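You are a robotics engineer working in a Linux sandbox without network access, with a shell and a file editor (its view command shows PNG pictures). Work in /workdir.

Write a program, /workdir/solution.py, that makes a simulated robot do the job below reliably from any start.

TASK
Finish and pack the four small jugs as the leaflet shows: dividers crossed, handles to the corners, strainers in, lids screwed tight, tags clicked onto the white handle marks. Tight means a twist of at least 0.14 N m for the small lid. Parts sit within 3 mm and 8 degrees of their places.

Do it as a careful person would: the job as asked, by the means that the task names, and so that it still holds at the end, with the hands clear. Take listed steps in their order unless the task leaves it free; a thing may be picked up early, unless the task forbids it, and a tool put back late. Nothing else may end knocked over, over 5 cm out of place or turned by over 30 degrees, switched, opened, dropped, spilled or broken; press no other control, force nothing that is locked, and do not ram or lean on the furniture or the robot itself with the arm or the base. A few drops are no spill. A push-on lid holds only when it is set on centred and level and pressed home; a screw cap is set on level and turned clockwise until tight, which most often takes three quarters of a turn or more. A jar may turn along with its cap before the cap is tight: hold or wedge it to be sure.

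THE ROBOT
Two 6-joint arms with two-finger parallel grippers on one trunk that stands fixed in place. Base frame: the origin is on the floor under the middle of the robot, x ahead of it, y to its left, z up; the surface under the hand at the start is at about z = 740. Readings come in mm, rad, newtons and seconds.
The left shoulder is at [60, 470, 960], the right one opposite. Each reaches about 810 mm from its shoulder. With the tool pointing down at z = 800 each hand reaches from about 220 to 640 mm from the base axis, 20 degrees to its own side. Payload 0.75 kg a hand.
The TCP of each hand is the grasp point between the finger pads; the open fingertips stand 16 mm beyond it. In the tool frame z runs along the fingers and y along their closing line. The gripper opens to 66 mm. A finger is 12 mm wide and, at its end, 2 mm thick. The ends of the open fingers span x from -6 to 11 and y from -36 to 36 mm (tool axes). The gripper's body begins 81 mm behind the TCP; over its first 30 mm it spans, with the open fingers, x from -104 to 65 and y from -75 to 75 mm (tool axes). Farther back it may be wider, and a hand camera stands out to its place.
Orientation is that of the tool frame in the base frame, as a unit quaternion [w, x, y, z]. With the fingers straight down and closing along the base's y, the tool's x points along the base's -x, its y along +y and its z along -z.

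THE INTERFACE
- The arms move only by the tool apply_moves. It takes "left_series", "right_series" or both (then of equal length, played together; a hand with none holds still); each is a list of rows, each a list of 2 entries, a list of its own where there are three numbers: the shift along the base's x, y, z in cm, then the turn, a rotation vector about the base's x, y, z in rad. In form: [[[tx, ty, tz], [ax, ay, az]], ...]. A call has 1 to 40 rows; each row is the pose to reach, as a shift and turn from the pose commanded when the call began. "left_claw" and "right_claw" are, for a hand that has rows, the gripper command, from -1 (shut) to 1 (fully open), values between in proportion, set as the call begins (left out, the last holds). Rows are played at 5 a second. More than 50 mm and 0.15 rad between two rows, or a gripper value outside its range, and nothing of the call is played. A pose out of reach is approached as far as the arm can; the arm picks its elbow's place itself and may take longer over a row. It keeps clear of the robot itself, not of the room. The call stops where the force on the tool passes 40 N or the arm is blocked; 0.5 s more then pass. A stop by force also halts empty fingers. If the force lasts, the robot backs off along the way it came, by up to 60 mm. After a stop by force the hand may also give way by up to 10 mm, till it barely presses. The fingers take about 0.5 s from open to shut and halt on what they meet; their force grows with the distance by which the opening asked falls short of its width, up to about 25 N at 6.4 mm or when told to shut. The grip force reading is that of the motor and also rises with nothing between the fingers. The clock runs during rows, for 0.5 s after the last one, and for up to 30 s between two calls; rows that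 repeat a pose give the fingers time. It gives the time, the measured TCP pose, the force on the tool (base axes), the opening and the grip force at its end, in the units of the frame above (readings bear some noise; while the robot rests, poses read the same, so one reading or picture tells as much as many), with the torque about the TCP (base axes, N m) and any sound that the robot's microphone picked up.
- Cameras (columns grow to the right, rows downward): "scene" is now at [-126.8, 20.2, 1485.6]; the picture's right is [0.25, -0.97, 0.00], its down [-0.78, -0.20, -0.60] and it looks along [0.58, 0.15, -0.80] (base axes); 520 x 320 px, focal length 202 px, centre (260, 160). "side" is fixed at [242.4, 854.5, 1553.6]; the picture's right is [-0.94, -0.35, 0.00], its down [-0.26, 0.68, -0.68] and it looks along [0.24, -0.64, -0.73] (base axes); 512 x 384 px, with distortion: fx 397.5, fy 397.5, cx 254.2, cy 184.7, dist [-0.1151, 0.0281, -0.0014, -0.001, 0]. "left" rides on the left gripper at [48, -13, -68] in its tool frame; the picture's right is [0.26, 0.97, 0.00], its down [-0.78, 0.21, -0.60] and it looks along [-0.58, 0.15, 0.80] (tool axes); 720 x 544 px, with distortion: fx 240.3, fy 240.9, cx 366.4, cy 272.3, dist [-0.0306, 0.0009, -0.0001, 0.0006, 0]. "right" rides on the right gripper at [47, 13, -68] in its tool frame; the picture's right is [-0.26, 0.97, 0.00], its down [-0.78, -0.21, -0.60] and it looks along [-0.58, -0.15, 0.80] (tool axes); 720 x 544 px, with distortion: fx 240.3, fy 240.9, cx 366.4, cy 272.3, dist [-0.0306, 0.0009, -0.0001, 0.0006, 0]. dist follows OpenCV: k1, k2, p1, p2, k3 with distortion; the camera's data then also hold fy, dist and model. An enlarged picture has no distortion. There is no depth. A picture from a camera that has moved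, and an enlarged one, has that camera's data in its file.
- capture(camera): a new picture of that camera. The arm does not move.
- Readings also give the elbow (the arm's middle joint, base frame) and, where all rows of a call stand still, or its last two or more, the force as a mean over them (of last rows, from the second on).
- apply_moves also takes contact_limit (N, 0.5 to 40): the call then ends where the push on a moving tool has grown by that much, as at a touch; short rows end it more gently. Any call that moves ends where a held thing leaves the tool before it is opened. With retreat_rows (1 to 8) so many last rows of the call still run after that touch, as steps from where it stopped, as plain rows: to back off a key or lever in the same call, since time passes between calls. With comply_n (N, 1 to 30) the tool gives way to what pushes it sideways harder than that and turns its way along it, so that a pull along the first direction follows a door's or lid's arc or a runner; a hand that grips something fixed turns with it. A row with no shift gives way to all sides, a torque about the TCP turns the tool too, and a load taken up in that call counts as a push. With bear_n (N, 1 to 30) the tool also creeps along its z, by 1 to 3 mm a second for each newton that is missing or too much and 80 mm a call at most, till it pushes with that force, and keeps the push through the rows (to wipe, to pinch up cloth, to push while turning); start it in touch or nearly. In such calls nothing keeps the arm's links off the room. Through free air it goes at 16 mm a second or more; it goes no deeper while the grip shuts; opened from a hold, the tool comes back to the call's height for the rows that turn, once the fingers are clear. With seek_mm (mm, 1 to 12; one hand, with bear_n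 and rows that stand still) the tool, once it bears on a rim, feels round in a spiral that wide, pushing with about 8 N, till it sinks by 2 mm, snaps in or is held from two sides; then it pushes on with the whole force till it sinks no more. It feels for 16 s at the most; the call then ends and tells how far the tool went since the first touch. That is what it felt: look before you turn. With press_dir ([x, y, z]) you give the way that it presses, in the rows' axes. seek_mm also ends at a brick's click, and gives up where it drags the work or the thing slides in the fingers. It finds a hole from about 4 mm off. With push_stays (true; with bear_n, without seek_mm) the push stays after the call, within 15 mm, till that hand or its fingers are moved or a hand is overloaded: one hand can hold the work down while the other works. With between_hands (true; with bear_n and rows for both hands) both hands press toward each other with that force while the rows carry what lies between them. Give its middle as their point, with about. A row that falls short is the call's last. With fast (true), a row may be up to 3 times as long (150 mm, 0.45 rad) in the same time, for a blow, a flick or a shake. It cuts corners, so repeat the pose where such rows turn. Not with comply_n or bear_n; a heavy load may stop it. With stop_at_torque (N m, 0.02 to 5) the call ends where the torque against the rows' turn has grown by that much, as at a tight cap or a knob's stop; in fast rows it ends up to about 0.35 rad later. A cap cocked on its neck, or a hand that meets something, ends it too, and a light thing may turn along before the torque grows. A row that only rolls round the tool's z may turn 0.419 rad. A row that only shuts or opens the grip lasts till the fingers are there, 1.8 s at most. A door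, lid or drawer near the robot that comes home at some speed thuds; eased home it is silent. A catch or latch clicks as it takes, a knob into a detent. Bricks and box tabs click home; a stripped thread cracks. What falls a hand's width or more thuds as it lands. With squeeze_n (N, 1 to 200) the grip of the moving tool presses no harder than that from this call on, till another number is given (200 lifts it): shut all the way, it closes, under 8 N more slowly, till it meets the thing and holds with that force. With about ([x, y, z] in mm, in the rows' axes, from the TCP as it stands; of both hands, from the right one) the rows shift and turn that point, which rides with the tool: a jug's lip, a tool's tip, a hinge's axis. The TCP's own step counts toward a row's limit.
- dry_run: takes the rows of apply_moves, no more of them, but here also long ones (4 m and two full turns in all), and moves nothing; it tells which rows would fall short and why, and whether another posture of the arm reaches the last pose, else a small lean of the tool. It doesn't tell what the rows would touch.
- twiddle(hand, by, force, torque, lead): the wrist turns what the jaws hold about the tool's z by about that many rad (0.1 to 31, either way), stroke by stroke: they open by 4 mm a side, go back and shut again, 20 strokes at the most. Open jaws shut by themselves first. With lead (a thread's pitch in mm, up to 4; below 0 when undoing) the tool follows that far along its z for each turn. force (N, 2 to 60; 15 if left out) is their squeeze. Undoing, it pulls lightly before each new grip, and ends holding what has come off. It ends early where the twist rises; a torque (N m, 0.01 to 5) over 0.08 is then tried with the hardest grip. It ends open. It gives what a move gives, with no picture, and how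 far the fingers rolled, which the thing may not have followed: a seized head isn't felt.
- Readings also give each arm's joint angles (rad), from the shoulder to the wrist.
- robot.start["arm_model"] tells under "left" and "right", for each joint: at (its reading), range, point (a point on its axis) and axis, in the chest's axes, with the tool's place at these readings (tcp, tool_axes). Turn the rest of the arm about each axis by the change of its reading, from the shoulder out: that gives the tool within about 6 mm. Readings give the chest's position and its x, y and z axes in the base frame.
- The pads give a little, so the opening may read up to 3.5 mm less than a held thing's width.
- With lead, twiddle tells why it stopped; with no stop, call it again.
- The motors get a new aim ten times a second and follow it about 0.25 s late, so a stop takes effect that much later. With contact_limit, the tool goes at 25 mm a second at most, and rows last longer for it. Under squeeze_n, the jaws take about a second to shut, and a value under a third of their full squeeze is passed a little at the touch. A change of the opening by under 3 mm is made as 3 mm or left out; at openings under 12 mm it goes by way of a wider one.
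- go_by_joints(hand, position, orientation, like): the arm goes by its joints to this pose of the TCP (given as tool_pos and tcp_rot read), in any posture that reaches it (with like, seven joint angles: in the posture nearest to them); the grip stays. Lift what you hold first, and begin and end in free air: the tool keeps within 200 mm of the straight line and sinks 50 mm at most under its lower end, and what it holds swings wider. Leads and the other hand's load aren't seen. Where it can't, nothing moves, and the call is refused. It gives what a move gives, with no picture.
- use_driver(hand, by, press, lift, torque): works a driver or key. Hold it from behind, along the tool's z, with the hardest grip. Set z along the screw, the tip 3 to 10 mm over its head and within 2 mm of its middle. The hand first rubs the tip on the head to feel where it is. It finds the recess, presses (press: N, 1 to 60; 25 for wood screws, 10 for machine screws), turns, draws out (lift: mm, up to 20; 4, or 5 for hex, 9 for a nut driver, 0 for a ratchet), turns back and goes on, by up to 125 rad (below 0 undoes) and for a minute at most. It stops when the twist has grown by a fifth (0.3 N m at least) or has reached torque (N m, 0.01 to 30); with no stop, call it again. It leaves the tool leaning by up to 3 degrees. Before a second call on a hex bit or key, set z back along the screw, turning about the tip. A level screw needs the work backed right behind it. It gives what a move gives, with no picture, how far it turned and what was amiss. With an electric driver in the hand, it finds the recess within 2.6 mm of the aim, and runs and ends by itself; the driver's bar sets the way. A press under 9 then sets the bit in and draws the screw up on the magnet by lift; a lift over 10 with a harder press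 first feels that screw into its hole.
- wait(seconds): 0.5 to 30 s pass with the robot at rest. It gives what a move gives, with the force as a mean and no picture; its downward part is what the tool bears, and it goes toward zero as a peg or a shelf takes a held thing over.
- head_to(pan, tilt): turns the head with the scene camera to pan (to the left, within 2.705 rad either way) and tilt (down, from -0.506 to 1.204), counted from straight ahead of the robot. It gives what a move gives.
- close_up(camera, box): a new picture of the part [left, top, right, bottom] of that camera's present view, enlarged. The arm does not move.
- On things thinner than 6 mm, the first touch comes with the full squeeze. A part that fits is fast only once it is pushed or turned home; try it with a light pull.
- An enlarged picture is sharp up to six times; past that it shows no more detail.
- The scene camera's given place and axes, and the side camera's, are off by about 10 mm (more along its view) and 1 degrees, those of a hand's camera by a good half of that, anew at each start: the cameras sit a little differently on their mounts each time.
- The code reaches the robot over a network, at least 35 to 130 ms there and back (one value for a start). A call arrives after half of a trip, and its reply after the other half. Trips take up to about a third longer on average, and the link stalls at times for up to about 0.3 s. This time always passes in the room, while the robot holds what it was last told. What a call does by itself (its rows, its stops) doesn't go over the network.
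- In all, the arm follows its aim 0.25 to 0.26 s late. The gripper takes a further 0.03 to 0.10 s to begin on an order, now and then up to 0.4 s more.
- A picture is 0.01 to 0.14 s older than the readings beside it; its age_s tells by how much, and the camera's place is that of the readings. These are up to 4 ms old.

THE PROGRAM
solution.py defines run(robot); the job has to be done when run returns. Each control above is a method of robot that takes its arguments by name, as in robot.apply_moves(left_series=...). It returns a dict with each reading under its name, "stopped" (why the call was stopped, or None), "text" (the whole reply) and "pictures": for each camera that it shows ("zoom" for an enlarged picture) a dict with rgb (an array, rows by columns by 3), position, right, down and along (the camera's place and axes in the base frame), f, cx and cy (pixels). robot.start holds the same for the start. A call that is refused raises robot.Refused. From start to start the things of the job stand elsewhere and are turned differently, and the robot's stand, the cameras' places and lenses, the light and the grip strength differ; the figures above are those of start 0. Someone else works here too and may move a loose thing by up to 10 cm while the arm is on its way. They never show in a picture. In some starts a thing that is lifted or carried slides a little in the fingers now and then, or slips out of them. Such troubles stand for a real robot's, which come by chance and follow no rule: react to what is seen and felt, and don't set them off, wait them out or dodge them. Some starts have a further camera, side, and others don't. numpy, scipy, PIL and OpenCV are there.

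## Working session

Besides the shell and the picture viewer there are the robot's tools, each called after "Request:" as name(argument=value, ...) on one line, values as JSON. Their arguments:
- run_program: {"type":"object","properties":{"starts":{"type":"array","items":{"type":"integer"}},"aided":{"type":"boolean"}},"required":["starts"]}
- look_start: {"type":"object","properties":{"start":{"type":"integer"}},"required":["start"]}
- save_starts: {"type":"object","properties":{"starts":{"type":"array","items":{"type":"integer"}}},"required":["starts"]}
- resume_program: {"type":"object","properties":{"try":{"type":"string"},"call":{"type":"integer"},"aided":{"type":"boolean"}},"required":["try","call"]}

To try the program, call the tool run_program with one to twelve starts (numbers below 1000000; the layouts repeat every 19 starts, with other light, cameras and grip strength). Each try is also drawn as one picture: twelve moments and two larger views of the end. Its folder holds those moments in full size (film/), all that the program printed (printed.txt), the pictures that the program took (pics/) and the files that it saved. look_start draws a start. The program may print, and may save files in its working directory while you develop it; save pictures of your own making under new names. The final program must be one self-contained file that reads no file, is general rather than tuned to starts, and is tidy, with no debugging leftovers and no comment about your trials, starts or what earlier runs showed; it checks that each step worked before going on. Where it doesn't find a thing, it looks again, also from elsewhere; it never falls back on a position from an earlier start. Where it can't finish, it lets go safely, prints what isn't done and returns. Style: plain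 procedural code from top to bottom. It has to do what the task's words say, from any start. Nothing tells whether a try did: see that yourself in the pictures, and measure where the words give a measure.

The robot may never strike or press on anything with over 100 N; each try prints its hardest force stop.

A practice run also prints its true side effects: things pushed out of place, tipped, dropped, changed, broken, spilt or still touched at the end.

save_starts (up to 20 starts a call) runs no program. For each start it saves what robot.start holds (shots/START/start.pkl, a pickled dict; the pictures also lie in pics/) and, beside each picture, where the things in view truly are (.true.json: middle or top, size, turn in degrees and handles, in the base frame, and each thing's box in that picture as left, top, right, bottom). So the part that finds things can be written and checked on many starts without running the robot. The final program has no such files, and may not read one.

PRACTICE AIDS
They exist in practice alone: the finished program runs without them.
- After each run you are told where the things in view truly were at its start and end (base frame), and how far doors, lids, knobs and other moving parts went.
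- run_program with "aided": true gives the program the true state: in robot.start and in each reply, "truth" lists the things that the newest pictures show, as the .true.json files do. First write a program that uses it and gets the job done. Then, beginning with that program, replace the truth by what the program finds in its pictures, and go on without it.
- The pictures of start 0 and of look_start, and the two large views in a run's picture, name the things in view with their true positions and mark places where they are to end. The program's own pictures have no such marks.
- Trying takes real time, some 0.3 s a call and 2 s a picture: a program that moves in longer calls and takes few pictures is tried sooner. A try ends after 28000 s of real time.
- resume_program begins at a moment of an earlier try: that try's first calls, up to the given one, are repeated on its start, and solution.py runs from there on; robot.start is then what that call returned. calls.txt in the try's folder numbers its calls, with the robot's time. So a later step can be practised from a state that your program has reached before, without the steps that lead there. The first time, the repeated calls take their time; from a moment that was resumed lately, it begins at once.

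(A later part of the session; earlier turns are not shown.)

Request:
run_program(starts=[105,106,107,108,109,110,111,112])

```text
start 105: the program ran to its end; ended at 1643 s after 1134 calls; force stops 0; side effects: none; picture: runs/082_start105/film.png
truly, at the start (base frame, mm): 
truly, at the end (base frame, mm): display carton middle [457.0, 233.0, 790.0], turned -85.0 degrees; card divider middle [457.0, 233.0, 789.0], turned -86.0 degrees; card divider middle [456.0, 233.0, 789.0], turned 5.0 degrees; small jug middle [395.0, 160.0, 830.0], turned 49.0 degrees; tea strainer middle [516.0, 185.0, 876.0], turned -127.0 degrees; small jug middle [521.0, 306.0, 830.0], turned -131.0 degrees; tea strainer middle [508.0, 290.0, 876.0], turned -167.0 degrees; small jug middle [531.0, 171.0, 830.0], turned 136.0 degrees; tea strainer middle [409.0, 175.0, 876.0], turned -124.0 degrees; small jug middle [384.0, 295.0, 830.0], turned -41.0 degrees; tea strainer middle [400.0, 282.0, 876.0], turned 102.0 degrees; small lid middle [512.0, 296.0, 920.0], turned -131.0 degrees; clip tag middle [541.0, 330.0, 889.0], turned -130.0 degrees; small lid middle [521.0, 180.0, 920.0], turned 136.0 degrees; clip tag middle [374.0, 136.0, 889.0], turned 47.0 degrees; small lid middle [403.0, 169.0, 920.0], turned 50.0 degrees

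start 106: the program ran to its end; ended at 1671 s after 1161 calls; force stops 0; side effects: none; picture: runs/082_start106/film.png
truly, at the start (base frame, mm): 
truly, at the end (base frame, mm): display carton middle [440.0, 254.0, 790.0], turned -90.0 degrees; card divider middle [440.0, 254.0, 789.0], turned -91.0 degrees; card divider middle [440.0, 254.0, 789.0], turned 0.0 degrees; small jug middle [374.0, 323.0, 830.0], turned -47.0 degrees; tea strainer middle [495.0, 199.0, 876.0], turned 163.0 degrees; small jug middle [508.0, 322.0, 830.0], turned -136.0 degrees; tea strainer middle [493.0, 308.0, 876.0], turned -136.0 degrees; small jug middle [371.0, 187.0, 830.0], turned 44.0 degrees; tea strainer middle [386.0, 201.0, 876.0], turned 172.0 degrees; small jug middle [509.0, 185.0, 830.0], turned 134.0 degrees; tea strainer middle [387.0, 308.0, 876.0], turned -22.0 degrees; small lid middle [499.0, 194.0, 920.0], turned 134.0 degrees; clip tag middle [531.0, 344.0, 889.0], turned -135.0 degrees; small lid middle [499.0, 313.0, 920.0], turned -135.0 degrees; clip tag middle [348.0, 164.0, 889.0], turned 43.0 degrees; small lid middle [380.0, 196.0, 920.0], turned 45.0 degrees

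start 107: the program ran to its end; ended at 1591 s after 1108 calls; force stops 0; side effects: none; picture: runs/082_start107/film.png
truly, at the start (base frame, mm): 
truly, at the end (base frame, mm): display carton middle [462.0, 235.0, 790.0], turned -88.0 degrees; card divider middle [462.0, 236.0, 789.0], turned -87.0 degrees; card divider middle [462.0, 237.0, 789.0], turned 3.0 degrees; small jug middle [395.0, 165.0, 830.0], turned 47.0 degrees; tea strainer middle [517.0, 185.0, 876.0], turned -136.0 degrees; small jug middle [531.0, 171.0, 830.0], turned 137.0 degrees; tea strainer middle [513.0, 291.0, 876.0], turned -160.0 degrees; small jug middle [526.0, 307.0, 830.0], turned -133.0 degrees; tea strainer middle [410.0, 181.0, 876.0], turned -133.0 degrees; small jug middle [391.0, 300.0, 830.0], turned -43.0 degrees; tea strainer middle [406.0, 288.0, 876.0], turned -111.0 degrees; small lid middle [522.0, 179.0, 920.0], turned 136.0 degrees; clip tag middle [373.0, 142.0, 889.0], turned 47.0 degrees; small lid middle [517.0, 297.0, 920.0], turned -132.0 degrees; clip tag middle [368.0, 322.0, 889.0], turned -43.0 degrees; small lid middle [404.0, 175.0, 920.0], turned 48.0 degrees

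start 108: the program ran to its end; ended at 1687 s after 1193 calls; force stops 0; side effects: none; picture: runs/082_start108/film.png
truly, at the start (base frame, mm): 
truly, at the end (base frame, mm): display carton middle [449.0, 215.0, 790.0], turned -90.0 degrees; card divider middle [449.0, 216.0, 789.0], turned -90.0 degrees; card divider middle [449.0, 216.0, 789.0], turned -1.0 degrees; small jug middle [382.0, 284.0, 830.0], turned -45.0 degrees; tea strainer middle [504.0, 162.0, 876.0], turned -128.0 degrees; small jug middle [518.0, 147.0, 830.0], turned 136.0 degrees; tea strainer middle [502.0, 268.0, 876.0], turned -131.0 degrees; small jug middle [381.0, 148.0, 830.0], turned 45.0 degrees; tea strainer middle [396.0, 163.0, 876.0], turned 52.0 degrees; small jug middle [517.0, 283.0, 830.0], turned -135.0 degrees; tea strainer middle [396.0, 271.0, 876.0], turned 44.0 degrees; small lid middle [508.0, 274.0, 920.0], turned -135.0 degrees; clip tag middle [359.0, 307.0, 889.0], turned -45.0 degrees; small lid middle [509.0, 156.0, 920.0], turned 135.0 degrees; clip tag middle [539.0, 306.0, 889.0], turned -136.0 degrees; small lid middle [390.0, 157.0, 920.0], turned 44.0 degrees

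start 109: the program ran to its end; ended at 423 s after 277 calls; force stops 0; side effects: none; picture: runs/082_start109/film.png
truly, at the start (base frame, mm): display carton middle [490.0, 212.0, 790.0], turned -90.0 degrees; card divider middle [525.0, -102.0, 785.0], turned -88.0 degrees; card divider middle [611.0, -70.0, 785.0], turned -86.0 degrees; small jug middle [339.0, 415.0, 826.0], turned -10.0 degrees; tea strainer middle [409.0, 23.0, 767.0], turned -84.0 degrees; small jug middle [359.0, 550.0, 826.0], turned -7.0 degrees; tea strainer middle [402.0, -53.0, 767.0], turned -87.0 degrees; small jug middle [526.0, 414.0, 826.0], turned 10.0 degrees; tea strainer middle [396.0, -124.0, 767.0], turned -86.0 degrees; small jug middle [519.0, 598.0, 826.0], turned 6.0 degrees; tea strainer middle [411.0, -211.0, 767.0], turned -94.0 degrees; small lid middle [311.0, 36.0, 756.0], turned 38.0 degrees; clip tag middle [460.0, -14.0, 780.0], turned -90.0 degrees; small lid middle [311.0, -52.0, 756.0], turned 32.0 degrees; clip tag middle [460.0, -68.0, 780.0], turned -90.0 degrees; small lid middle [312.0, -141.0, 756.0], turned 43.0 degrees
truly, at the end (base frame, mm): display carton middle [449.0, 232.0, 790.0], turned -91.0 degrees; card divider middle [450.0, 231.0, 789.0], turned -92.0 degrees; card divider middle [449.0, 231.0, 789.0], turned -1.0 degrees; small jug middle [339.0, 415.0, 826.0], turned -10.0 degrees; tea strainer middle [409.0, 23.0, 767.0], turned -84.0 degrees; small jug middle [359.0, 550.0, 826.0], turned -7.0 degrees; tea strainer middle [402.0, -53.0, 767.0], turned -87.0 degrees; small jug middle [614.0, 560.0, 798.0], turned -18.0 degrees; tea strainer middle [396.0, -124.0, 767.0], turned -86.0 degrees; small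 jug middle [522.0, 606.0, 826.0], turned 15.0 degrees; tea strainer middle [411.0, -211.0, 767.0], turned -94.0 degrees; small lid middle [311.0, 36.0, 756.0], turned 38.0 degrees; clip tag middle [460.0, -14.0, 780.0], turned -90.0 degrees; small lid middle [311.0, -52.0, 756.0], turned 32.0 degrees; clip tag middle [460.0, -68.0, 780.0], turned -90.0 degrees; small lid middle [312.0, -141.0, 756.0], turned 43.0 degrees
Trouble: the left arm was stopped: stopped in row 6 (left hand): the held thing left the tool; the commanded pose is now the measured one
Trouble: a jug is not to be found
Trouble: a jug is not to be found
Trouble: a jug is not to be found
Stopped: four tries have failed. Not done: jug 1, jug 2, jug 3, jug 4, strainer 1, strainer 2, strainer 3, strainer 4, lid 1, lid 2, lid 3, lid 4, tag 1, tag 2, tag 3, tag 4, last look at jug 1, last look at jug 2, last look at jug 3, last look at jug 4.

start 110: the program ran to its end; ended at 1674 s after 1107 calls; force stops 0; side effects: none; picture: runs/082_start110/film.png
truly, at the start (base frame, mm): display carton middle [460.0, 210.0, 790.0], turned -90.0 degrees; card divider middle [520.0, -98.0, 785.0], turned -91.0 degrees; card divider middle [597.0, -102.0, 785.0], turned -89.0 degrees; small jug middle [351.0, 426.0, 826.0], turned -8.0 degrees; tea strainer middle [404.0, 22.0, 767.0], turned -98.0 degrees; small jug middle [367.0, 608.0, 826.0], turned 15.0 degrees; tea strainer middle [403.0, -64.0, 767.0], turned -95.0 degrees; small jug middle [618.0, 423.0, 826.0], turned -18.0 degrees; tea strainer middle [397.0, -134.0, 767.0], turned -90.0 degrees; small jug middle [571.0, 616.0, 826.0], turned -32.0 degrees; tea strainer middle [405.0, -207.0, 767.0], turned -100.0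 degrees; small lid middle [311.0, 36.0, 756.0], turned 38.0 degrees; clip tag middle [460.0, -14.0, 780.0], turned -90.0 degrees; small lid middle [311.0, -52.0, 756.0], turned 32.0 degrees; clip tag middle [460.0, -68.0, 780.0], turned -90.0 degrees; small lid middle [312.0, -141.0, 756.0], turned 43.0 degrees
truly, at the end (base frame, mm): display carton middle [454.0, 215.0, 790.0], turned -90.0 degrees; card divider middle [455.0, 216.0, 789.0], turned -90.0 degrees; card divider middle [455.0, 217.0, 789.0], turned 1.0 degrees; small jug middle [386.0, 147.0, 830.0], turned 45.0 degrees; tea strainer middle [508.0, 162.0, 876.0], turned -23.0 degrees; small jug middle [522.0, 283.0, 830.0], turned -135.0 degrees; tea strainer middle [506.0, 269.0, 876.0], turned 39.0 degrees; small jug middle [387.0, 283.0, 830.0], turned -45.0 degrees; tea strainer middle [400.0, 162.0, 876.0], turned 45.0 degrees; small jug middle [522.0, 148.0, 830.0], turned 135.0 degrees; tea strainer middle [403.0, 270.0, 876.0], turned -86.0 degrees; small lid middle [513.0, 274.0, 920.0], turned -135.0 degrees; clip tag middle [544.0, 305.0, 889.0], turned -136.0 degrees; small lid middle [513.0, 157.0, 920.0], turned 135.0 degrees; clip tag middle [365.0, 306.0, 889.0], turned -44.0 degrees; small lid middle [395.0, 157.0, 920.0], turned 45.0 degrees

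start 111: the program ran to its end; ended at 1593 s after 1105 calls; force stops 0; side effects: none; picture: runs/082_start111/film.png
truly, at the start (base frame, mm): display carton middle [470.0, 224.0, 790.0], turned -91.0 degrees; card divider middle [517.0, -78.0, 785.0], turned -90.0 degrees; card divider middle [603.0, -103.0, 785.0], turned -88.0 degrees; small jug middle [355.0, 426.0, 826.0], turned 5.0 degrees; tea strainer middle [398.0, 53.0, 767.0], turned -91.0 degrees; small jug middle [376.0, 607.0, 826.0], turned -5.0 degrees; tea strainer middle [402.0, -36.0, 767.0], turned -73.0 degrees; small jug middle [521.0, 454.0, 826.0], turned -8.0 degrees; tea strainer middle [410.0, -102.0, 767.0], turned -100.0 degrees; small jug middle [604.0, 609.0, 826.0], turned 6.0 degrees; tea strainer middle [399.0, -229.0, 767.0], turned -82.0 degrees; small lid middle [311.0, 36.0, 756.0], turned 38.0 degrees; clip tag middle [460.0, -14.0, 780.0], turned -90.0 degrees; small lid middle [311.0, -52.0, 756.0], turned 32.0 degrees; clip tag middle [460.0, -68.0, 780.0], turned -90.0 degrees; small lid middle [312.0, -141.0, 756.0], turned 43.0 degrees
truly, at the end (base frame, mm): display carton middle [457.0, 248.0, 790.0], turned -91.0 degrees; card divider middle [456.0, 248.0, 789.0], turned -91.0 degrees; card divider middle [456.0, 248.0, 789.0], turned -1.0 degrees; small jug middle [386.0, 182.0, 830.0], turned 43.0 degrees; tea strainer middle [511.0, 191.0, 876.0], turned 72.0 degrees; small jug middle [525.0, 178.0, 830.0], turned 134.0 degrees; tea strainer middle [513.0, 300.0, 876.0], turned -151.0 degrees; small jug middle [527.0, 315.0, 830.0], turned -136.0 degrees; tea strainer middle [402.0, 196.0, 876.0], turned 175.0 degrees;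 small jug middle [391.0, 317.0, 830.0], turned -47.0 degrees; tea strainer middle [404.0, 303.0, 876.0], turned -98.0 degrees; small lid middle [516.0, 187.0, 920.0], turned 134.0 degrees; clip tag middle [363.0, 160.0, 889.0], turned 43.0 degrees; small lid middle [517.0, 306.0, 920.0], turned -136.0 degrees; clip tag middle [369.0, 340.0, 889.0], turned -49.0 degrees; small lid middle [396.0, 191.0, 920.0], turned 44.0 degrees

start 112: the program ran to its end; ended at 1733 s after 1170 calls; force stops 0; side effects: none; picture: runs/082_start112/film.png
truly, at the start (base frame, mm): display carton middle [460.0, 210.0, 790.0], turned -90.0 degrees; card divider middle [519.0, -108.0, 785.0], turned -89.0 degrees; card divider middle [604.0, -70.0, 785.0], turned -87.0 degrees; small jug middle [349.0, 405.0, 826.0], turned -5.0 degrees; tea strainer middle [406.0, 13.0, 767.0], turned -91.0 degrees; small jug middle [371.0, 551.0, 826.0], turned 21.0 degrees; tea strainer middle [403.0, -50.0, 767.0], turned -93.0 degrees; small jug middle [561.0, 447.0, 826.0], turned -10.0 degrees; tea strainer middle [407.0, -135.0, 767.0], turned -95.0 degrees; small jug middle [561.0, 614.0, 826.0], turned 21.0 degrees; tea strainer middle [403.0, -234.0, 767.0], turned -70.0 degrees; small lid middle [311.0, 36.0, 756.0], turned 38.0 degrees; clip tag middle [460.0, -14.0, 780.0], turned -90.0 degrees; small lid middle [311.0, -52.0, 756.0], turned 32.0 degrees; clip tag middle [460.0, -68.0, 780.0], turned -90.0 degrees; small lid middle [312.0, -141.0, 756.0], turned 43.0 degrees
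truly, at the end (base frame, mm): display carton middle [455.0, 215.0, 790.0], turned -90.0 degrees; card divider middle [456.0, 214.0, 789.0], turned -90.0 degrees; card divider middle [456.0, 215.0, 789.0], turned 0.0 degrees; small jug middle [389.0, 283.0, 830.0], turned -50.0 degrees; tea strainer middle [508.0, 161.0, 876.0], turned -150.0 degrees; small jug middle [522.0, 148.0, 830.0], turned 134.0 degrees; tea strainer middle [509.0, 266.0, 876.0], turned -169.0 degrees; small jug middle [386.0, 148.0, 830.0], turned 44.0 degrees; tea strainer middle [401.0, 162.0, 876.0], turned 8.0 degrees; small jug middle [523.0, 281.0, 830.0], turned -135.0 degrees; tea strainer middle [403.0, 268.0, 876.0], turned -62.0 degrees; small lid middle [514.0, 272.0, 920.0], turned -135.0 degrees; clip tag middle [363.0, 127.0, 889.0], turned 43.0 degrees; small lid middle [513.0, 157.0, 920.0], turned 133.0 degrees; clip tag middle [368.0, 307.0, 889.0], turned -50.0 degrees; small lid middle [395.0, 157.0, 920.0], turned 44.0 degrees
```

View /workdir/runs/082_start109/film.png

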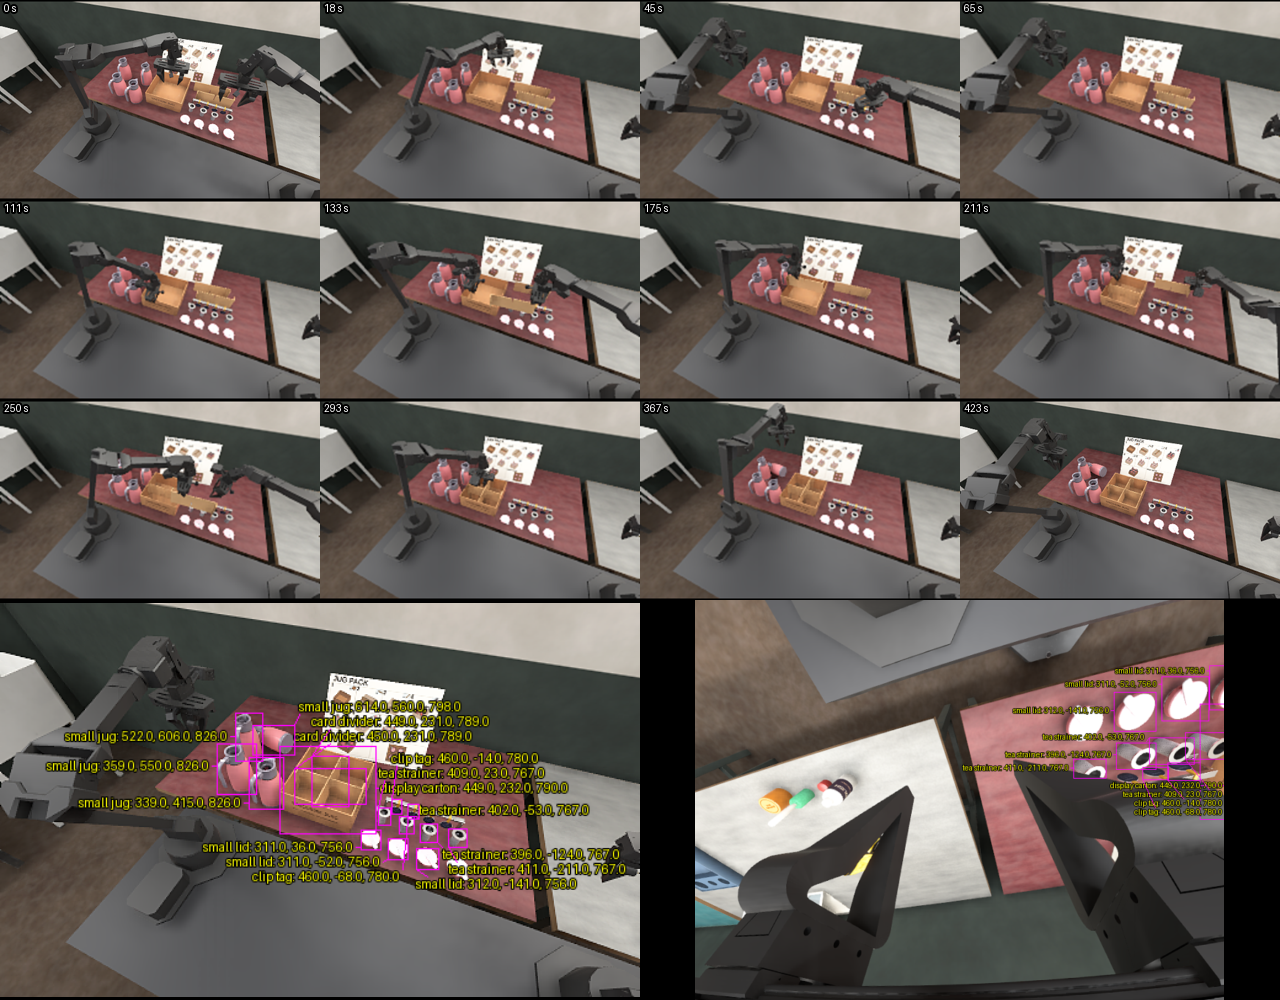

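```bash
cd /workdir; tail -40 runs/082_start109/calls.txt | cut -c1-200; ls runs/082_start109/pics | tail -30; cat src/72_jugs.py
```

```text
238 375.9 s close_up
239 377.0 s close_up
240 380.9 s apply_moves
241 381.0 s capture
242 381.3 s close_up
243 382.3 s close_up
244 384.1 s wait
245 385.2 s apply_moves
246 386.3 s wait
247 387.4 s apply_moves
248 387.5 s close_up
249 388.5 s capture
250 388.7 s close_up
251 389.5 s close_up
252 393.7 s apply_moves
253 393.8 s close_up
254 394.6 s capture
255 394.8 s close_up
256 395.6 s close_up
257 398.6 s apply_moves
258 398.7 s capture
259 399.0 s close_up
260 399.7 s close_up
261 403.9 s apply_moves
262 404.1 s capture
263 404.3 s close_up
264 405.3 s close_up
265 408.3 s apply_moves
266 408.4 s capture
267 408.7 s close_up
268 409.4 s close_up
269 413.2 s apply_moves
270 413.3 s capture
271 413.6 s close_up
272 414.3 s close_up
273 416.3 s wait
274 417.3 s apply_moves
275 420.8 s apply_moves
276 422.0 s wait
277 423.1 s apply_moves
288_left.json
288_left.png
289_zoom.json
289_zoom.png
290_zoom.json
290_zoom.png
292_left.json
292_left.png
293_zoom.json
293_zoom.png
294_zoom.json
294_zoom.png
296_left.json
296_left.png
297_zoom.json
297_zoom.png
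298_zoom.json
298_zoom.png
301_left.json
301_left.png
302_zoom.json
302_zoom.png
303_zoom.json
303_zoom.png
305_left.json
305_left.png
306_zoom.json
306_zoom.png
307_zoom.json
307_zoom.png


# ---------------------------------------------------------------- jugs

def jug_in(cell):
    return next((jug for jug in things("jug") if jug["on"] and jug["cell"] is cell), None)


def insert_jug(cell):
    """Takes the handiest loose jug and lets it down into a cell, with its handle to the corner."""
    rim, jug = WALL_TOP - FLOOR, world["left"]["held"]
    if jug is None:
        loose = [jug for jug in things("jug") if jug["on"] is None]
        for jug in loose:
            jug["cell"] = cell
        jug = min(loose, key=lambda jug: plan_in_carton(jug)[0])
        pick("left", jug, lambda: plan_in_carton(jug))
        lift("left")
        check_hold("left")
    hover("left", lambda: place_of(jug) @ shift(3.5, 0, rim + 22), the_carton())
    foot = jug["grasp"][:3, 3]
    settle("left", holding("left", place_of(jug) @ shift(3.5, 0, rim + 8)), 2.0, foot)
    if lower("left", holding("left", place_of(jug) @ shift(3.5, 0, 20)), foot, 16) > 12:
        raise Trouble("a jug does not go down into its cell")
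    check_hold("left")
    spot("left", the_carton())
    stand(jug)


def put_jug(cell):
    if jug_in(cell) is None:
        insert_jug(cell)
    centre(jug_in(cell), 2.0)
```

```bash
cd /workdir; sed -n 195,232p runs/082_start109/calls.txt | cut -c1-160; ls runs/082_start109/pics | grep png | tr '\n' ' ' | tail -c 1200; ls runs/082_start109/film; ls runs/082_start109; cat dev/sheet.py
```

```text
195 328.4 s close_up
196 329.2 s capture
197 329.4 s close_up
198 330.4 s close_up
199 333.5 s apply_moves
200 333.6 s capture
201 333.8 s close_up
202 334.6 s close_up
203 339.1 s apply_moves
204 339.2 s capture
205 339.5 s close_up
206 340.3 s close_up
207 343.4 s apply_moves
208 343.5 s capture
209 343.9 s close_up
210 344.7 s close_up
211 348.6 s apply_moves
212 348.7 s capture
213 349.0 s close_up
214 349.9 s close_up
215 351.7 s wait
216 352.8 s apply_moves
217 353.9 s wait
218 355.0 s apply_moves
219 355.1 s close_up
220 356.1 s capture
221 356.4 s close_up
222 357.2 s close_up
223 361.0 s apply_moves
224 361.1 s close_up
225 362.0 s capture
226 362.2 s close_up
227 363.0 s close_up
228 366.1 s apply_moves
229 366.2 s capture
230 366.4 s close_up
231 367.2 s close_up
232 371.4 s apply_moves
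png 051_zoom.png 062_zoom.png 065_zoom.png 067_zoom.png 078_left.png 080_zoom.png 083_zoom.png 085_zoom.png 098_zoom.png 099_zoom.png 110_left.png 122_zoom.png 125_left.png 126_zoom.png 130_zoom.png 132_zoom.png 141_zoom.png 143_zoom.png 145_zoom.png 148_zoom.png 150_zoom.png 167_zoom.png 168_zoom.png 169_zoom.png 178_left.png 192_zoom.png 193_zoom.png 198_left.png 199_zoom.png 201_zoom.png 203_zoom.png 213_zoom.png 220_zoom.png 221_left.png 222_zoom.png 223_zoom.png 226_zoom.png 227_left.png 228_zoom.png 229_zoom.png 231_left.png 232_zoom.png 233_zoom.png 235_left.png 236_zoom.png 237_zoom.png 239_left.png 240_zoom.png 241_zoom.png 244_left.png 245_zoom.png 246_zoom.png 251_zoom.png 252_left.png 253_zoom.png 254_zoom.png 256_zoom.png 257_left.png 258_zoom.png 259_zoom.png 261_left.png 262_zoom.png 263_zoom.png 266_left.png 267_zoom.png 268_zoom.png 270_left.png 271_zoom.png 272_zoom.png 274_left.png 275_zoom.png 276_zoom.png 282_zoom.png 283_left.png 284_zoom.png 285_zoom.png 287_zoom.png 288_left.png 289_zoom.png 290_zoom.png 292_left.png 293_zoom.png 294_zoom.png 296_left.png 297_zoom.png 298_zoom.png 301_left.png 302_zoom.png 303_zoom.png 305_left.png 306_zoom.png 307_zoom.png 00_0s.png
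01_18s.png
02_45s.png
03_65s.png
04_111s.png
05_133s.png
06_175s.png
07_211s.png
08_250s.png
09_293s.png
10_367s.png
11_423s.png
calls.txt
film
film.png
pics
printed.txt
solution.py
import cv2,numpy as np,json,sys,glob,re,os
run=sys.argv[1]; names=sys.argv[2:]; w=480; ims=[]
for n in names:
    f=glob.glob('runs/%s/pics/%03d_*.png'%(run,int(n)))[0]; im=cv2.resize(cv2.imread(f),(w,int(w*544/720))); j=json.load(open(f[:-3]+'json'))
    cv2.putText(im,os.path.basename(f)+' '+str(np.round(j['position'])),(5,15),0,0.5,(0,255,255),1); ims.append(im)
while len(ims)%3: ims.append(0*ims[0])
cv2.imwrite('/tmp/m.png',np.vstack([np.hstack(ims[i:i+3]) for i in range(0,len(ims),3)]))
```

```bash
cd /workdir; sed -n 168,196p runs/082_start109/calls.txt | cut -c1-160 | tr '\n' ';'; python dev/sheet.py 082_start109 199 201 203 213 220 221 222 227 231
```

```text
168 293.4 s apply_moves;169 293.6 s capture;170 293.8 s close_up;171 296.9 s apply_moves;172 297.1 s close_up;173 298.7 s apply_moves;174 298.8 s close_up;175 300.3 s apply_moves;176 301.4 s apply_moves;177 302.6 s apply_moves;178 303.9 s apply_moves;179 305.2 s apply_moves;180 306.5 s apply_moves;181 308.1 s apply_moves;182 309.7 s apply_moves;183 309.8 s close_up;184 312.4 s apply_moves;185 313.6 s wait;186 315.4 s apply_moves;187 317.7 s apply_moves;188 318.8 s wait;189 319.9 s apply_moves;190 320.0 s close_up;191 320.8 s capture;192 321.1 s close_up;193 321.9 s close_up;194 328.3 s apply_moves;195 328.4 s close_up;196 329.2 s capture;
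```

View /tmp/m.png

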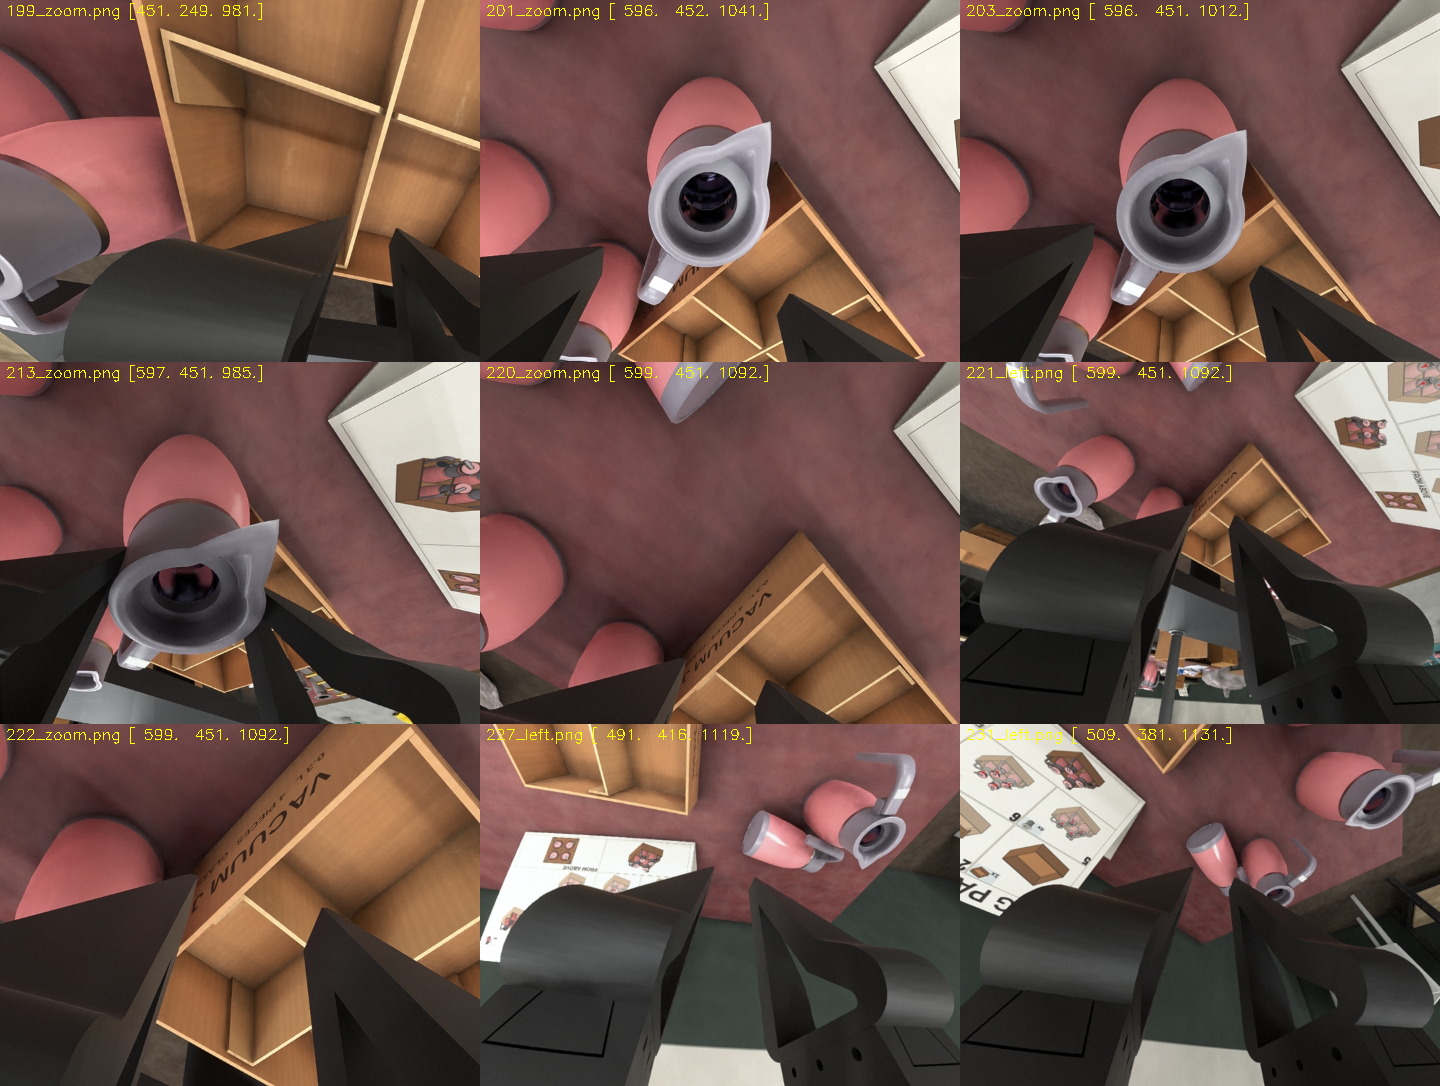

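Request:
run_program(starts=[113,114,115,116,117,118,119,120])

```text
start 113: the program ran to its end; ended at 503 s after 327 calls; force stops 0; side effects: none; picture: runs/083_start113/film.png
truly, at the start (base frame, mm): display carton middle [500.0, 217.0, 790.0], turned -90.0 degrees; card divider middle [529.0, -49.0, 785.0], turned -88.0 degrees; card divider middle [600.0, -90.0, 785.0], turned -90.0 degrees; small jug middle [342.0, 422.0, 826.0], turned -10.0 degrees; tea strainer middle [334.0, 133.0, 767.0], turned -91.0 degrees; small jug middle [370.0, 574.0, 826.0], turned 1.0 degrees; tea strainer middle [410.0, -40.0, 767.0], turned -94.0 degrees; small jug middle [604.0, 430.0, 826.0], turned -11.0 degrees; tea strainer middle [407.0, -146.0, 767.0], turned -85.0 degrees; small jug middle [658.0, 567.0, 826.0], turned -10.0 degrees; tea strainer middle [408.0, -240.0, 767.0], turned -88.0 degrees; small lid middle [311.0, 36.0, 756.0], turned 38.0 degrees; clip tag middle [460.0, -14.0, 780.0], turned -90.0 degrees; small lid middle [311.0, -52.0, 756.0], turned 32.0 degrees; clip tag middle [460.0, -68.0, 780.0], turned -90.0 degrees; small lid middle [312.0, -141.0, 756.0], turned 43.0 degrees
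truly, at the end (base frame, mm): display carton middle [483.0, 248.0, 790.0], turned -89.0 degrees; card divider middle [483.0, 249.0, 789.0], turned -90.0 degrees; card divider middle [484.0, 249.0, 789.0], turned 1.0 degrees; small jug middle [550.0, 317.0, 830.0], turned -134.0 degrees; tea strainer middle [334.0, 133.0, 767.0], turned -91.0 degrees; small jug middle [552.0, 180.0, 830.0], turned 136.0 degrees; tea strainer middle [410.0, -40.0, 767.0], turned -94.0 degrees; small jug middle [416.0, 179.0, 830.0], turned 46.0 degrees; tea strainer middle [407.0, -146.0, 767.0], turned -85.0 degrees; small jug middle [653.0, 562.0, 826.0], turned -6.0 degrees; tea strainer middle [408.0, -240.0, 767.0], turned -88.0 degrees; small lid middle [311.0, 36.0, 756.0], turned 38.0 degrees; clip tag middle [460.0, -14.0, 780.0], turned -90.0 degrees; small lid middle [311.0, -52.0, 756.0], turned 32.0 degrees; clip tag middle [460.0, -68.0, 780.0], turned -90.0 degrees; small lid middle [312.0, -141.0, 756.0], turned 43.0 degrees
Trouble: the jug is not in the hand
Trouble: the jug is not in the hand
Trouble: the jug is not in the hand
Trouble: the jug is not in the hand
Stopped: four tries have failed. Not done: jug 4, strainer 1, strainer 2, strainer 3, strainer 4, lid 1, lid 2, lid 3, lid 4, tag 1, tag 2, tag 3, tag 4, last look at jug 1, last look at jug 2, last look at jug 3, last look at jug 4.
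Trouble: the jug is not in the hand

start 114: the program ran to its end; ended at 1743 s after 1243 calls; force stops 0; side effects: none; picture: runs/083_start114/film.png
truly, at the start (base frame, mm): display carton middle [489.0, 194.0, 790.0], turned -90.0 degrees; card divider middle [535.0, -90.0, 785.0], turned -90.0 degrees; card divider middle [618.0, -72.0, 785.0], turned -99.0 degrees; small jug middle [383.0, 412.0, 826.0], turned -2.0 degrees; tea strainer middle [404.0, 26.0, 767.0], turned -86.0 degrees; small jug middle [353.0, 533.0, 826.0], turned -5.0 degrees; tea strainer middle [407.0, -57.0, 767.0], turned -103.0 degrees; small jug middle [566.0, 418.0, 826.0], turned 19.0 degrees; tea strainer middle [412.0, -131.0, 767.0], turned -92.0 degrees; small jug middle [632.0, 583.0, 826.0], turned -9.0 degrees; tea strainer middle [515.0, -258.0, 767.0], turned -88.0 degrees; small lid middle [311.0, 36.0, 756.0], turned 38.0 degrees; clip tag middle [460.0, -14.0, 780.0], turned -90.0 degrees; small lid middle [311.0, -52.0, 756.0], turned 32.0 degrees; clip tag middle [460.0, -68.0, 780.0], turned -90.0 degrees; small lid middle [312.0, -141.0, 756.0], turned 43.0 degrees
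truly, at the end (base frame, mm): display carton middle [461.0, 218.0, 790.0], turned -90.0 degrees; card divider middle [460.0, 217.0, 789.0], turned -90.0 degrees; card divider middle [460.0, 218.0, 789.0], turned 0.0 degrees; small jug middle [393.0, 151.0, 830.0], turned 42.0 degrees; tea strainer middle [514.0, 164.0, 876.0], turned -102.0 degrees; small jug middle [530.0, 285.0, 830.0], turned -135.0 degrees; tea strainer middle [515.0, 271.0, 876.0], turned 31.0 degrees; small jug middle [529.0, 150.0, 830.0], turned 135.0 degrees; tea strainer middle [409.0, 165.0, 876.0], turned -78.0 degrees; small jug middle [395.0, 285.0, 830.0], turned -46.0 degrees; tea strainer middle [409.0, 271.0, 876.0], turned -75.0 degrees; small lid middle [521.0, 275.0, 920.0], turned -135.0 degrees; clip tag middle [369.0, 129.0, 889.0], turned 41.0 degrees; small lid middle [520.0, 159.0, 920.0], turned 135.0 degrees; clip tag middle [373.0, 308.0, 889.0], turned -45.0 degrees; small lid middle [403.0, 160.0, 920.0], turned 43.0 degrees

start 115: the program ran to its end; ended at 1697 s after 1141 calls; force stops 0; side effects: none; picture: runs/083_start115/film.png
truly, at the start (base frame, mm): display carton middle [470.0, 215.0, 790.0], turned -89.0 degrees; card divider middle [519.0, -61.0, 785.0], turned -88.0 degrees; card divider middle [606.0, -98.0, 785.0], turned -85.0 degrees; small jug middle [379.0, 427.0, 826.0], turned 9.0 degrees; tea strainer middle [402.0, 40.0, 767.0], turned -102.0 degrees; small jug middle [357.0, 587.0, 826.0], turned 2.0 degrees; tea strainer middle [404.0, -43.0, 767.0], turned -83.0 degrees; small jug middle [560.0, 432.0, 826.0], turned -8.0 degrees; tea strainer middle [400.0, -129.0, 767.0], turned -85.0 degrees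; small jug middle [536.0, 600.0, 826.0], turned -38.0 degrees; tea strainer middle [407.0, -199.0, 767.0], turned -100.0 degrees; small lid middle [311.0, 36.0, 756.0], turned 38.0 degrees; clip tag middle [460.0, -14.0, 780.0], turned -90.0 degrees; small lid middle [311.0, -52.0, 756.0], turned 32.0 degrees; clip tag middle [460.0, -68.0, 780.0], turned -90.0 degrees; small lid middle [312.0, -141.0, 756.0], turned 43.0 degrees
truly, at the end (base frame, mm): display carton middle [452.0, 229.0, 790.0], turned -89.0 degrees; card divider middle [452.0, 230.0, 789.0], turned -89.0 degrees; card divider middle [453.0, 231.0, 789.0], turned 1.0 degrees; small jug middle [384.0, 296.0, 830.0], turned -45.0 degrees; tea strainer middle [506.0, 177.0, 876.0], turned 93.0 degrees; small jug middle [519.0, 298.0, 830.0], turned -135.0 degrees; tea strainer middle [504.0, 283.0, 876.0], turned -158.0 degrees; small jug middle [385.0, 161.0, 830.0], turned 46.0 degrees; tea strainer middle [399.0, 174.0, 876.0], turned -130.0 degrees; small jug middle [521.0, 162.0, 830.0], turned 135.0 degrees; tea strainer middle [397.0, 282.0, 876.0], turned 2.0 degrees; small lid middle [510.0, 289.0, 920.0], turned -134.0 degrees; clip tag middle [362.0, 138.0, 889.0], turned 45.0 degrees; small lid middle [511.0, 171.0, 920.0], turned 135.0 degrees; clip tag middle [541.0, 321.0, 889.0], turned -135.0 degrees; small lid middle [394.0, 170.0, 920.0], turned 47.0 degrees

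start 116: the program ran to its end; ended at 1729 s after 1142 calls; force stops 0; side effects: none; picture: runs/083_start116/film.png
truly, at the start (base frame, mm): display carton middle [505.0, 190.0, 790.0], turned -92.0 degrees; card divider middle [526.0, -91.0, 785.0], turned -87.0 degrees; card divider middle [630.0, -89.0, 785.0], turned -91.0 degrees; small jug middle [359.0, 419.0, 826.0], turned 8.0 degrees; tea strainer middle [315.0, 152.0, 767.0], turned -55.0 degrees; small jug middle [355.0, 577.0, 826.0], turned 2.0 degrees; tea strainer middle [398.0, -61.0, 767.0], turned -93.0 degrees; small jug middle [577.0, 440.0, 826.0], turned -13.0 degrees; tea strainer middle [397.0, -140.0, 767.0], turned -92.0 degrees; small jug middle [595.0, 585.0, 826.0], turned -12.0 degrees; tea strainer middle [397.0, -211.0, 767.0], turned -90.0 degrees; small lid middle [311.0, 36.0, 756.0], turned 38.0 degrees; clip tag middle [460.0, -14.0, 780.0], turned -90.0 degrees; small lid middle [311.0, -52.0, 756.0], turned 32.0 degrees; clip tag middle [460.0, -68.0, 780.0], turned -90.0 degrees; small lid middle [312.0, -141.0, 756.0], turned 43.0 degrees
truly, at the end (base frame, mm):

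start 117: the program ran to its end; ended at 1677 s after 1188 calls; force stops 0; side effects: none; picture: runs/083_start117/film.png
truly, at the start (base frame, mm): display carton middle [460.0, 210.0, 790.0], turned -90.0 degrees; card divider middle [529.0, -101.0, 785.0], turned -90.0 degrees; card divider middle [613.0, -116.0, 785.0], turned -88.0 degrees; small jug middle [370.0, 423.0, 826.0], turned 26.0 degrees; tea strainer middle [396.0, 16.0, 767.0], turned -94.0 degrees; small jug middle [367.0, 585.0, 826.0], turned 28.0 degrees; tea strainer middle [397.0, -68.0, 767.0], turned -90.0 degrees; small jug middle [589.0, 409.0, 826.0], turned -14.0 degrees; tea strainer middle [407.0, -137.0, 767.0], turned -91.0 degrees; small jug middle [594.0, 576.0, 826.0], turned -26.0 degrees; tea strainer middle [401.0, -197.0, 767.0], turned -91.0 degrees; small lid middle [311.0, 36.0, 756.0], turned 38.0 degrees; clip tag middle [460.0, -14.0, 780.0], turned -90.0 degrees; small lid middle [311.0, -52.0, 756.0], turned 32.0 degrees; clip tag middle [460.0, -68.0, 780.0], turned -90.0 degrees; small lid middle [312.0, -141.0, 756.0], turned 43.0 degrees
truly, at the end (base frame, mm): display carton middle [456.0, 216.0, 790.0], turned -90.0 degrees; card divider middle [456.0, 216.0, 789.0], turned -91.0 degrees; card divider middle [456.0, 217.0, 789.0], turned 0.0 degrees; small jug middle [523.0, 147.0, 830.0], turned 135.0 degrees; tea strainer middle [510.0, 162.0, 876.0], turned -60.0 degrees; small jug middle [526.0, 283.0, 830.0], turned -136.0 degrees; tea strainer middle [511.0, 269.0, 876.0], turned 59.0 degrees; small jug middle [387.0, 149.0, 830.0], turned 42.0 degrees; tea strainer middle [403.0, 163.0, 876.0], turned -58.0 degrees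; small jug middle [389.0, 284.0, 830.0], turned -46.0 degrees; tea strainer middle [403.0, 269.0, 876.0], turned -77.0 degrees; small lid middle [517.0, 274.0, 920.0], turned -136.0 degrees; clip tag middle [363.0, 128.0, 889.0], turned 40.0 degrees; small lid middle [514.0, 157.0, 920.0], turned 135.0 degrees; clip tag middle [367.0, 307.0, 889.0], turned -45.0 degrees; small lid middle [397.0, 158.0, 920.0], turned 42.0 degrees

start 118: the program ran to its end; ended at 1703 s after 1182 calls; force stops 0; side effects: none; picture: runs/083_start118/film.png
truly, at the start (base frame, mm): display carton middle [473.0, 220.0, 790.0], turned -90.0 degrees; card divider middle [525.0, -91.0, 785.0], turned -91.0 degrees; card divider middle [607.0, -93.0, 785.0], turned -94.0 degrees; small jug middle [338.0, 416.0, 826.0], turned -10.0 degrees; tea strainer middle [397.0, 20.0, 767.0], turned -90.0 degrees; small jug middle [336.0, 530.0, 826.0], turned 1.0 degrees; tea strainer middle [397.0, -55.0, 767.0], turned -86.0 degrees; small jug middle [528.0, 442.0, 826.0], turned -18.0 degrees; tea strainer middle [397.0, -141.0, 767.0], turned -95.0 degrees; small jug middle [554.0, 622.0, 826.0], turned 24.0 degrees; tea strainer middle [404.0, -220.0, 767.0], turned -76.0 degrees; small lid middle [311.0, 36.0, 756.0], turned 38.0 degrees; clip tag middle [460.0, -14.0, 780.0], turned -90.0 degrees; small lid middle [311.0, -52.0, 756.0], turned 32.0 degrees; clip tag middle [460.0, -68.0, 780.0], turned -90.0 degrees; small lid middle [312.0, -141.0, 756.0], turned 43.0 degrees
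truly, at the end (base frame, mm): display carton middle [462.0, 230.0, 790.0], turned -91.0 degrees; card divider middle [463.0, 230.0, 789.0], turned -91.0 degrees; card divider middle [463.0, 230.0, 789.0], turned -1.0 degrees; small jug middle [397.0, 300.0, 830.0], turned -48.0 degrees; tea strainer middle [516.0, 175.0, 876.0], turned -167.0 degrees; small jug middle [533.0, 298.0, 830.0], turned -135.0 degrees; tea strainer middle [518.0, 282.0, 876.0], turned -130.0 degrees; small jug middle [529.0, 160.0, 830.0], turned 133.0 degrees; tea strainer middle [406.0, 177.0, 876.0], turned 159.0 degrees; small jug middle [393.0, 163.0, 830.0], turned 45.0 degrees; small lid middle [523.0, 288.0, 920.0], turned -136.0 degrees; clip tag middle [376.0, 323.0, 889.0], turned -47.0 degrees; small lid middle [520.0, 170.0, 920.0], turned 133.0 degrees; clip tag middle [371.0, 141.0, 889.0], turned 44.0 degrees; small lid middle [402.0, 172.0, 920.0], turned 45.0 degrees; clip tag middle [555.0, 320.0, 889.0], turned -136.0 degrees

start 119: the program ran to its end; ended at 1747 s after 1168 calls; force stops 0; side effects: none; picture: runs/083_start119/film.png
truly, at the start (base frame, mm): 
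truly, at the end (base frame, mm): display carton middle [452.0, 217.0, 790.0], turned -90.0 degrees; card divider middle [452.0, 217.0, 789.0], turned -90.0 degrees; card divider middle [452.0, 216.0, 789.0], turned 0.0 degrees; small jug middle [383.0, 149.0, 830.0], turned 45.0 degrees; tea strainer middle [507.0, 162.0, 876.0], turned -12.0 degrees; small jug middle [521.0, 285.0, 830.0], turned -136.0 degrees; tea strainer middle [505.0, 270.0, 876.0], turned -161.0 degrees; small jug middle [384.0, 286.0, 830.0], turned -49.0 degrees; tea strainer middle [399.0, 164.0, 876.0], turned -138.0 degrees; small jug middle [521.0, 149.0, 830.0], turned 135.0 degrees; tea strainer middle [397.0, 272.0, 876.0], turned 30.0 degrees; small lid middle [511.0, 275.0, 920.0], turned -136.0 degrees; clip tag middle [543.0, 307.0, 889.0], turned -136.0 degrees; small lid middle [512.0, 158.0, 920.0], turned 135.0 degrees; clip tag middle [363.0, 310.0, 889.0], turned -49.0 degrees; small lid middle [393.0, 158.0, 920.0], turned 45.0 degrees

start 120: the program ran to its end; ended at 1815 s after 1250 calls; force stops 0; side effects: none; picture: runs/083_start120/film.png
truly, at the start (base frame, mm): display carton middle [460.0, 210.0, 790.0], turned -90.0 degrees; card divider middle [519.0, -78.0, 785.0], turned -93.0 degrees; card divider middle [608.0, -102.0, 785.0], turned -86.0 degrees; small jug middle [354.0, 442.0, 826.0], turned -7.0 degrees; tea strainer middle [403.0, 16.0, 767.0], turned -90.0 degrees; small jug middle [352.0, 592.0, 826.0], turned 36.0 degrees; tea strainer middle [397.0, -57.0, 767.0], turned -90.0 degrees; small jug middle [548.0, 436.0, 826.0], turned 29.0 degrees; tea strainer middle [406.0, -129.0, 767.0], turned -66.0 degrees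; small jug middle [599.0, 605.0, 826.0], turned 5.0 degrees; tea strainer middle [401.0, -216.0, 767.0], turned -104.0 degrees; small lid middle [311.0, 36.0, 756.0], turned 38.0 degrees; clip tag middle [460.0, -14.0, 780.0], turned -90.0 degrees; small lid middle [311.0, -52.0, 756.0], turned 32.0 degrees; clip tag middle [460.0, -68.0, 780.0], turned -90.0 degrees; small lid middle [312.0, -141.0, 756.0], turned 43.0 degrees
truly, at the end (base frame, mm): display carton middle [455.0, 216.0, 790.0], turned -90.0 degrees; card divider middle [454.0, 217.0, 789.0], turned -90.0 degrees; card divider middle [454.0, 217.0, 789.0], turned 0.0 degrees; small jug middle [388.0, 148.0, 830.0], turned 45.0 degrees; tea strainer middle [507.0, 163.0, 876.0], turned -136.0 degrees; small jug middle [524.0, 283.0, 830.0], turned -137.0 degrees; tea strainer middle [509.0, 270.0, 876.0], turned -120.0 degrees; small jug middle [522.0, 148.0, 830.0], turned 134.0 degrees; tea strainer middle [403.0, 162.0, 876.0], turned -141.0 degrees; small jug middle [388.0, 285.0, 830.0], turned -46.0 degrees; tea strainer middle [403.0, 271.0, 876.0], turned -88.0 degrees; small lid middle [515.0, 274.0, 920.0], turned -136.0 degrees; clip tag middle [366.0, 308.0, 889.0], turned -45.0 degrees; small lid middle [513.0, 157.0, 920.0], turned 134.0 degrees; clip tag middle [365.0, 126.0, 889.0], turned 44.0 degrees; small lid middle [397.0, 157.0, 920.0], turned 45.0 degrees
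```

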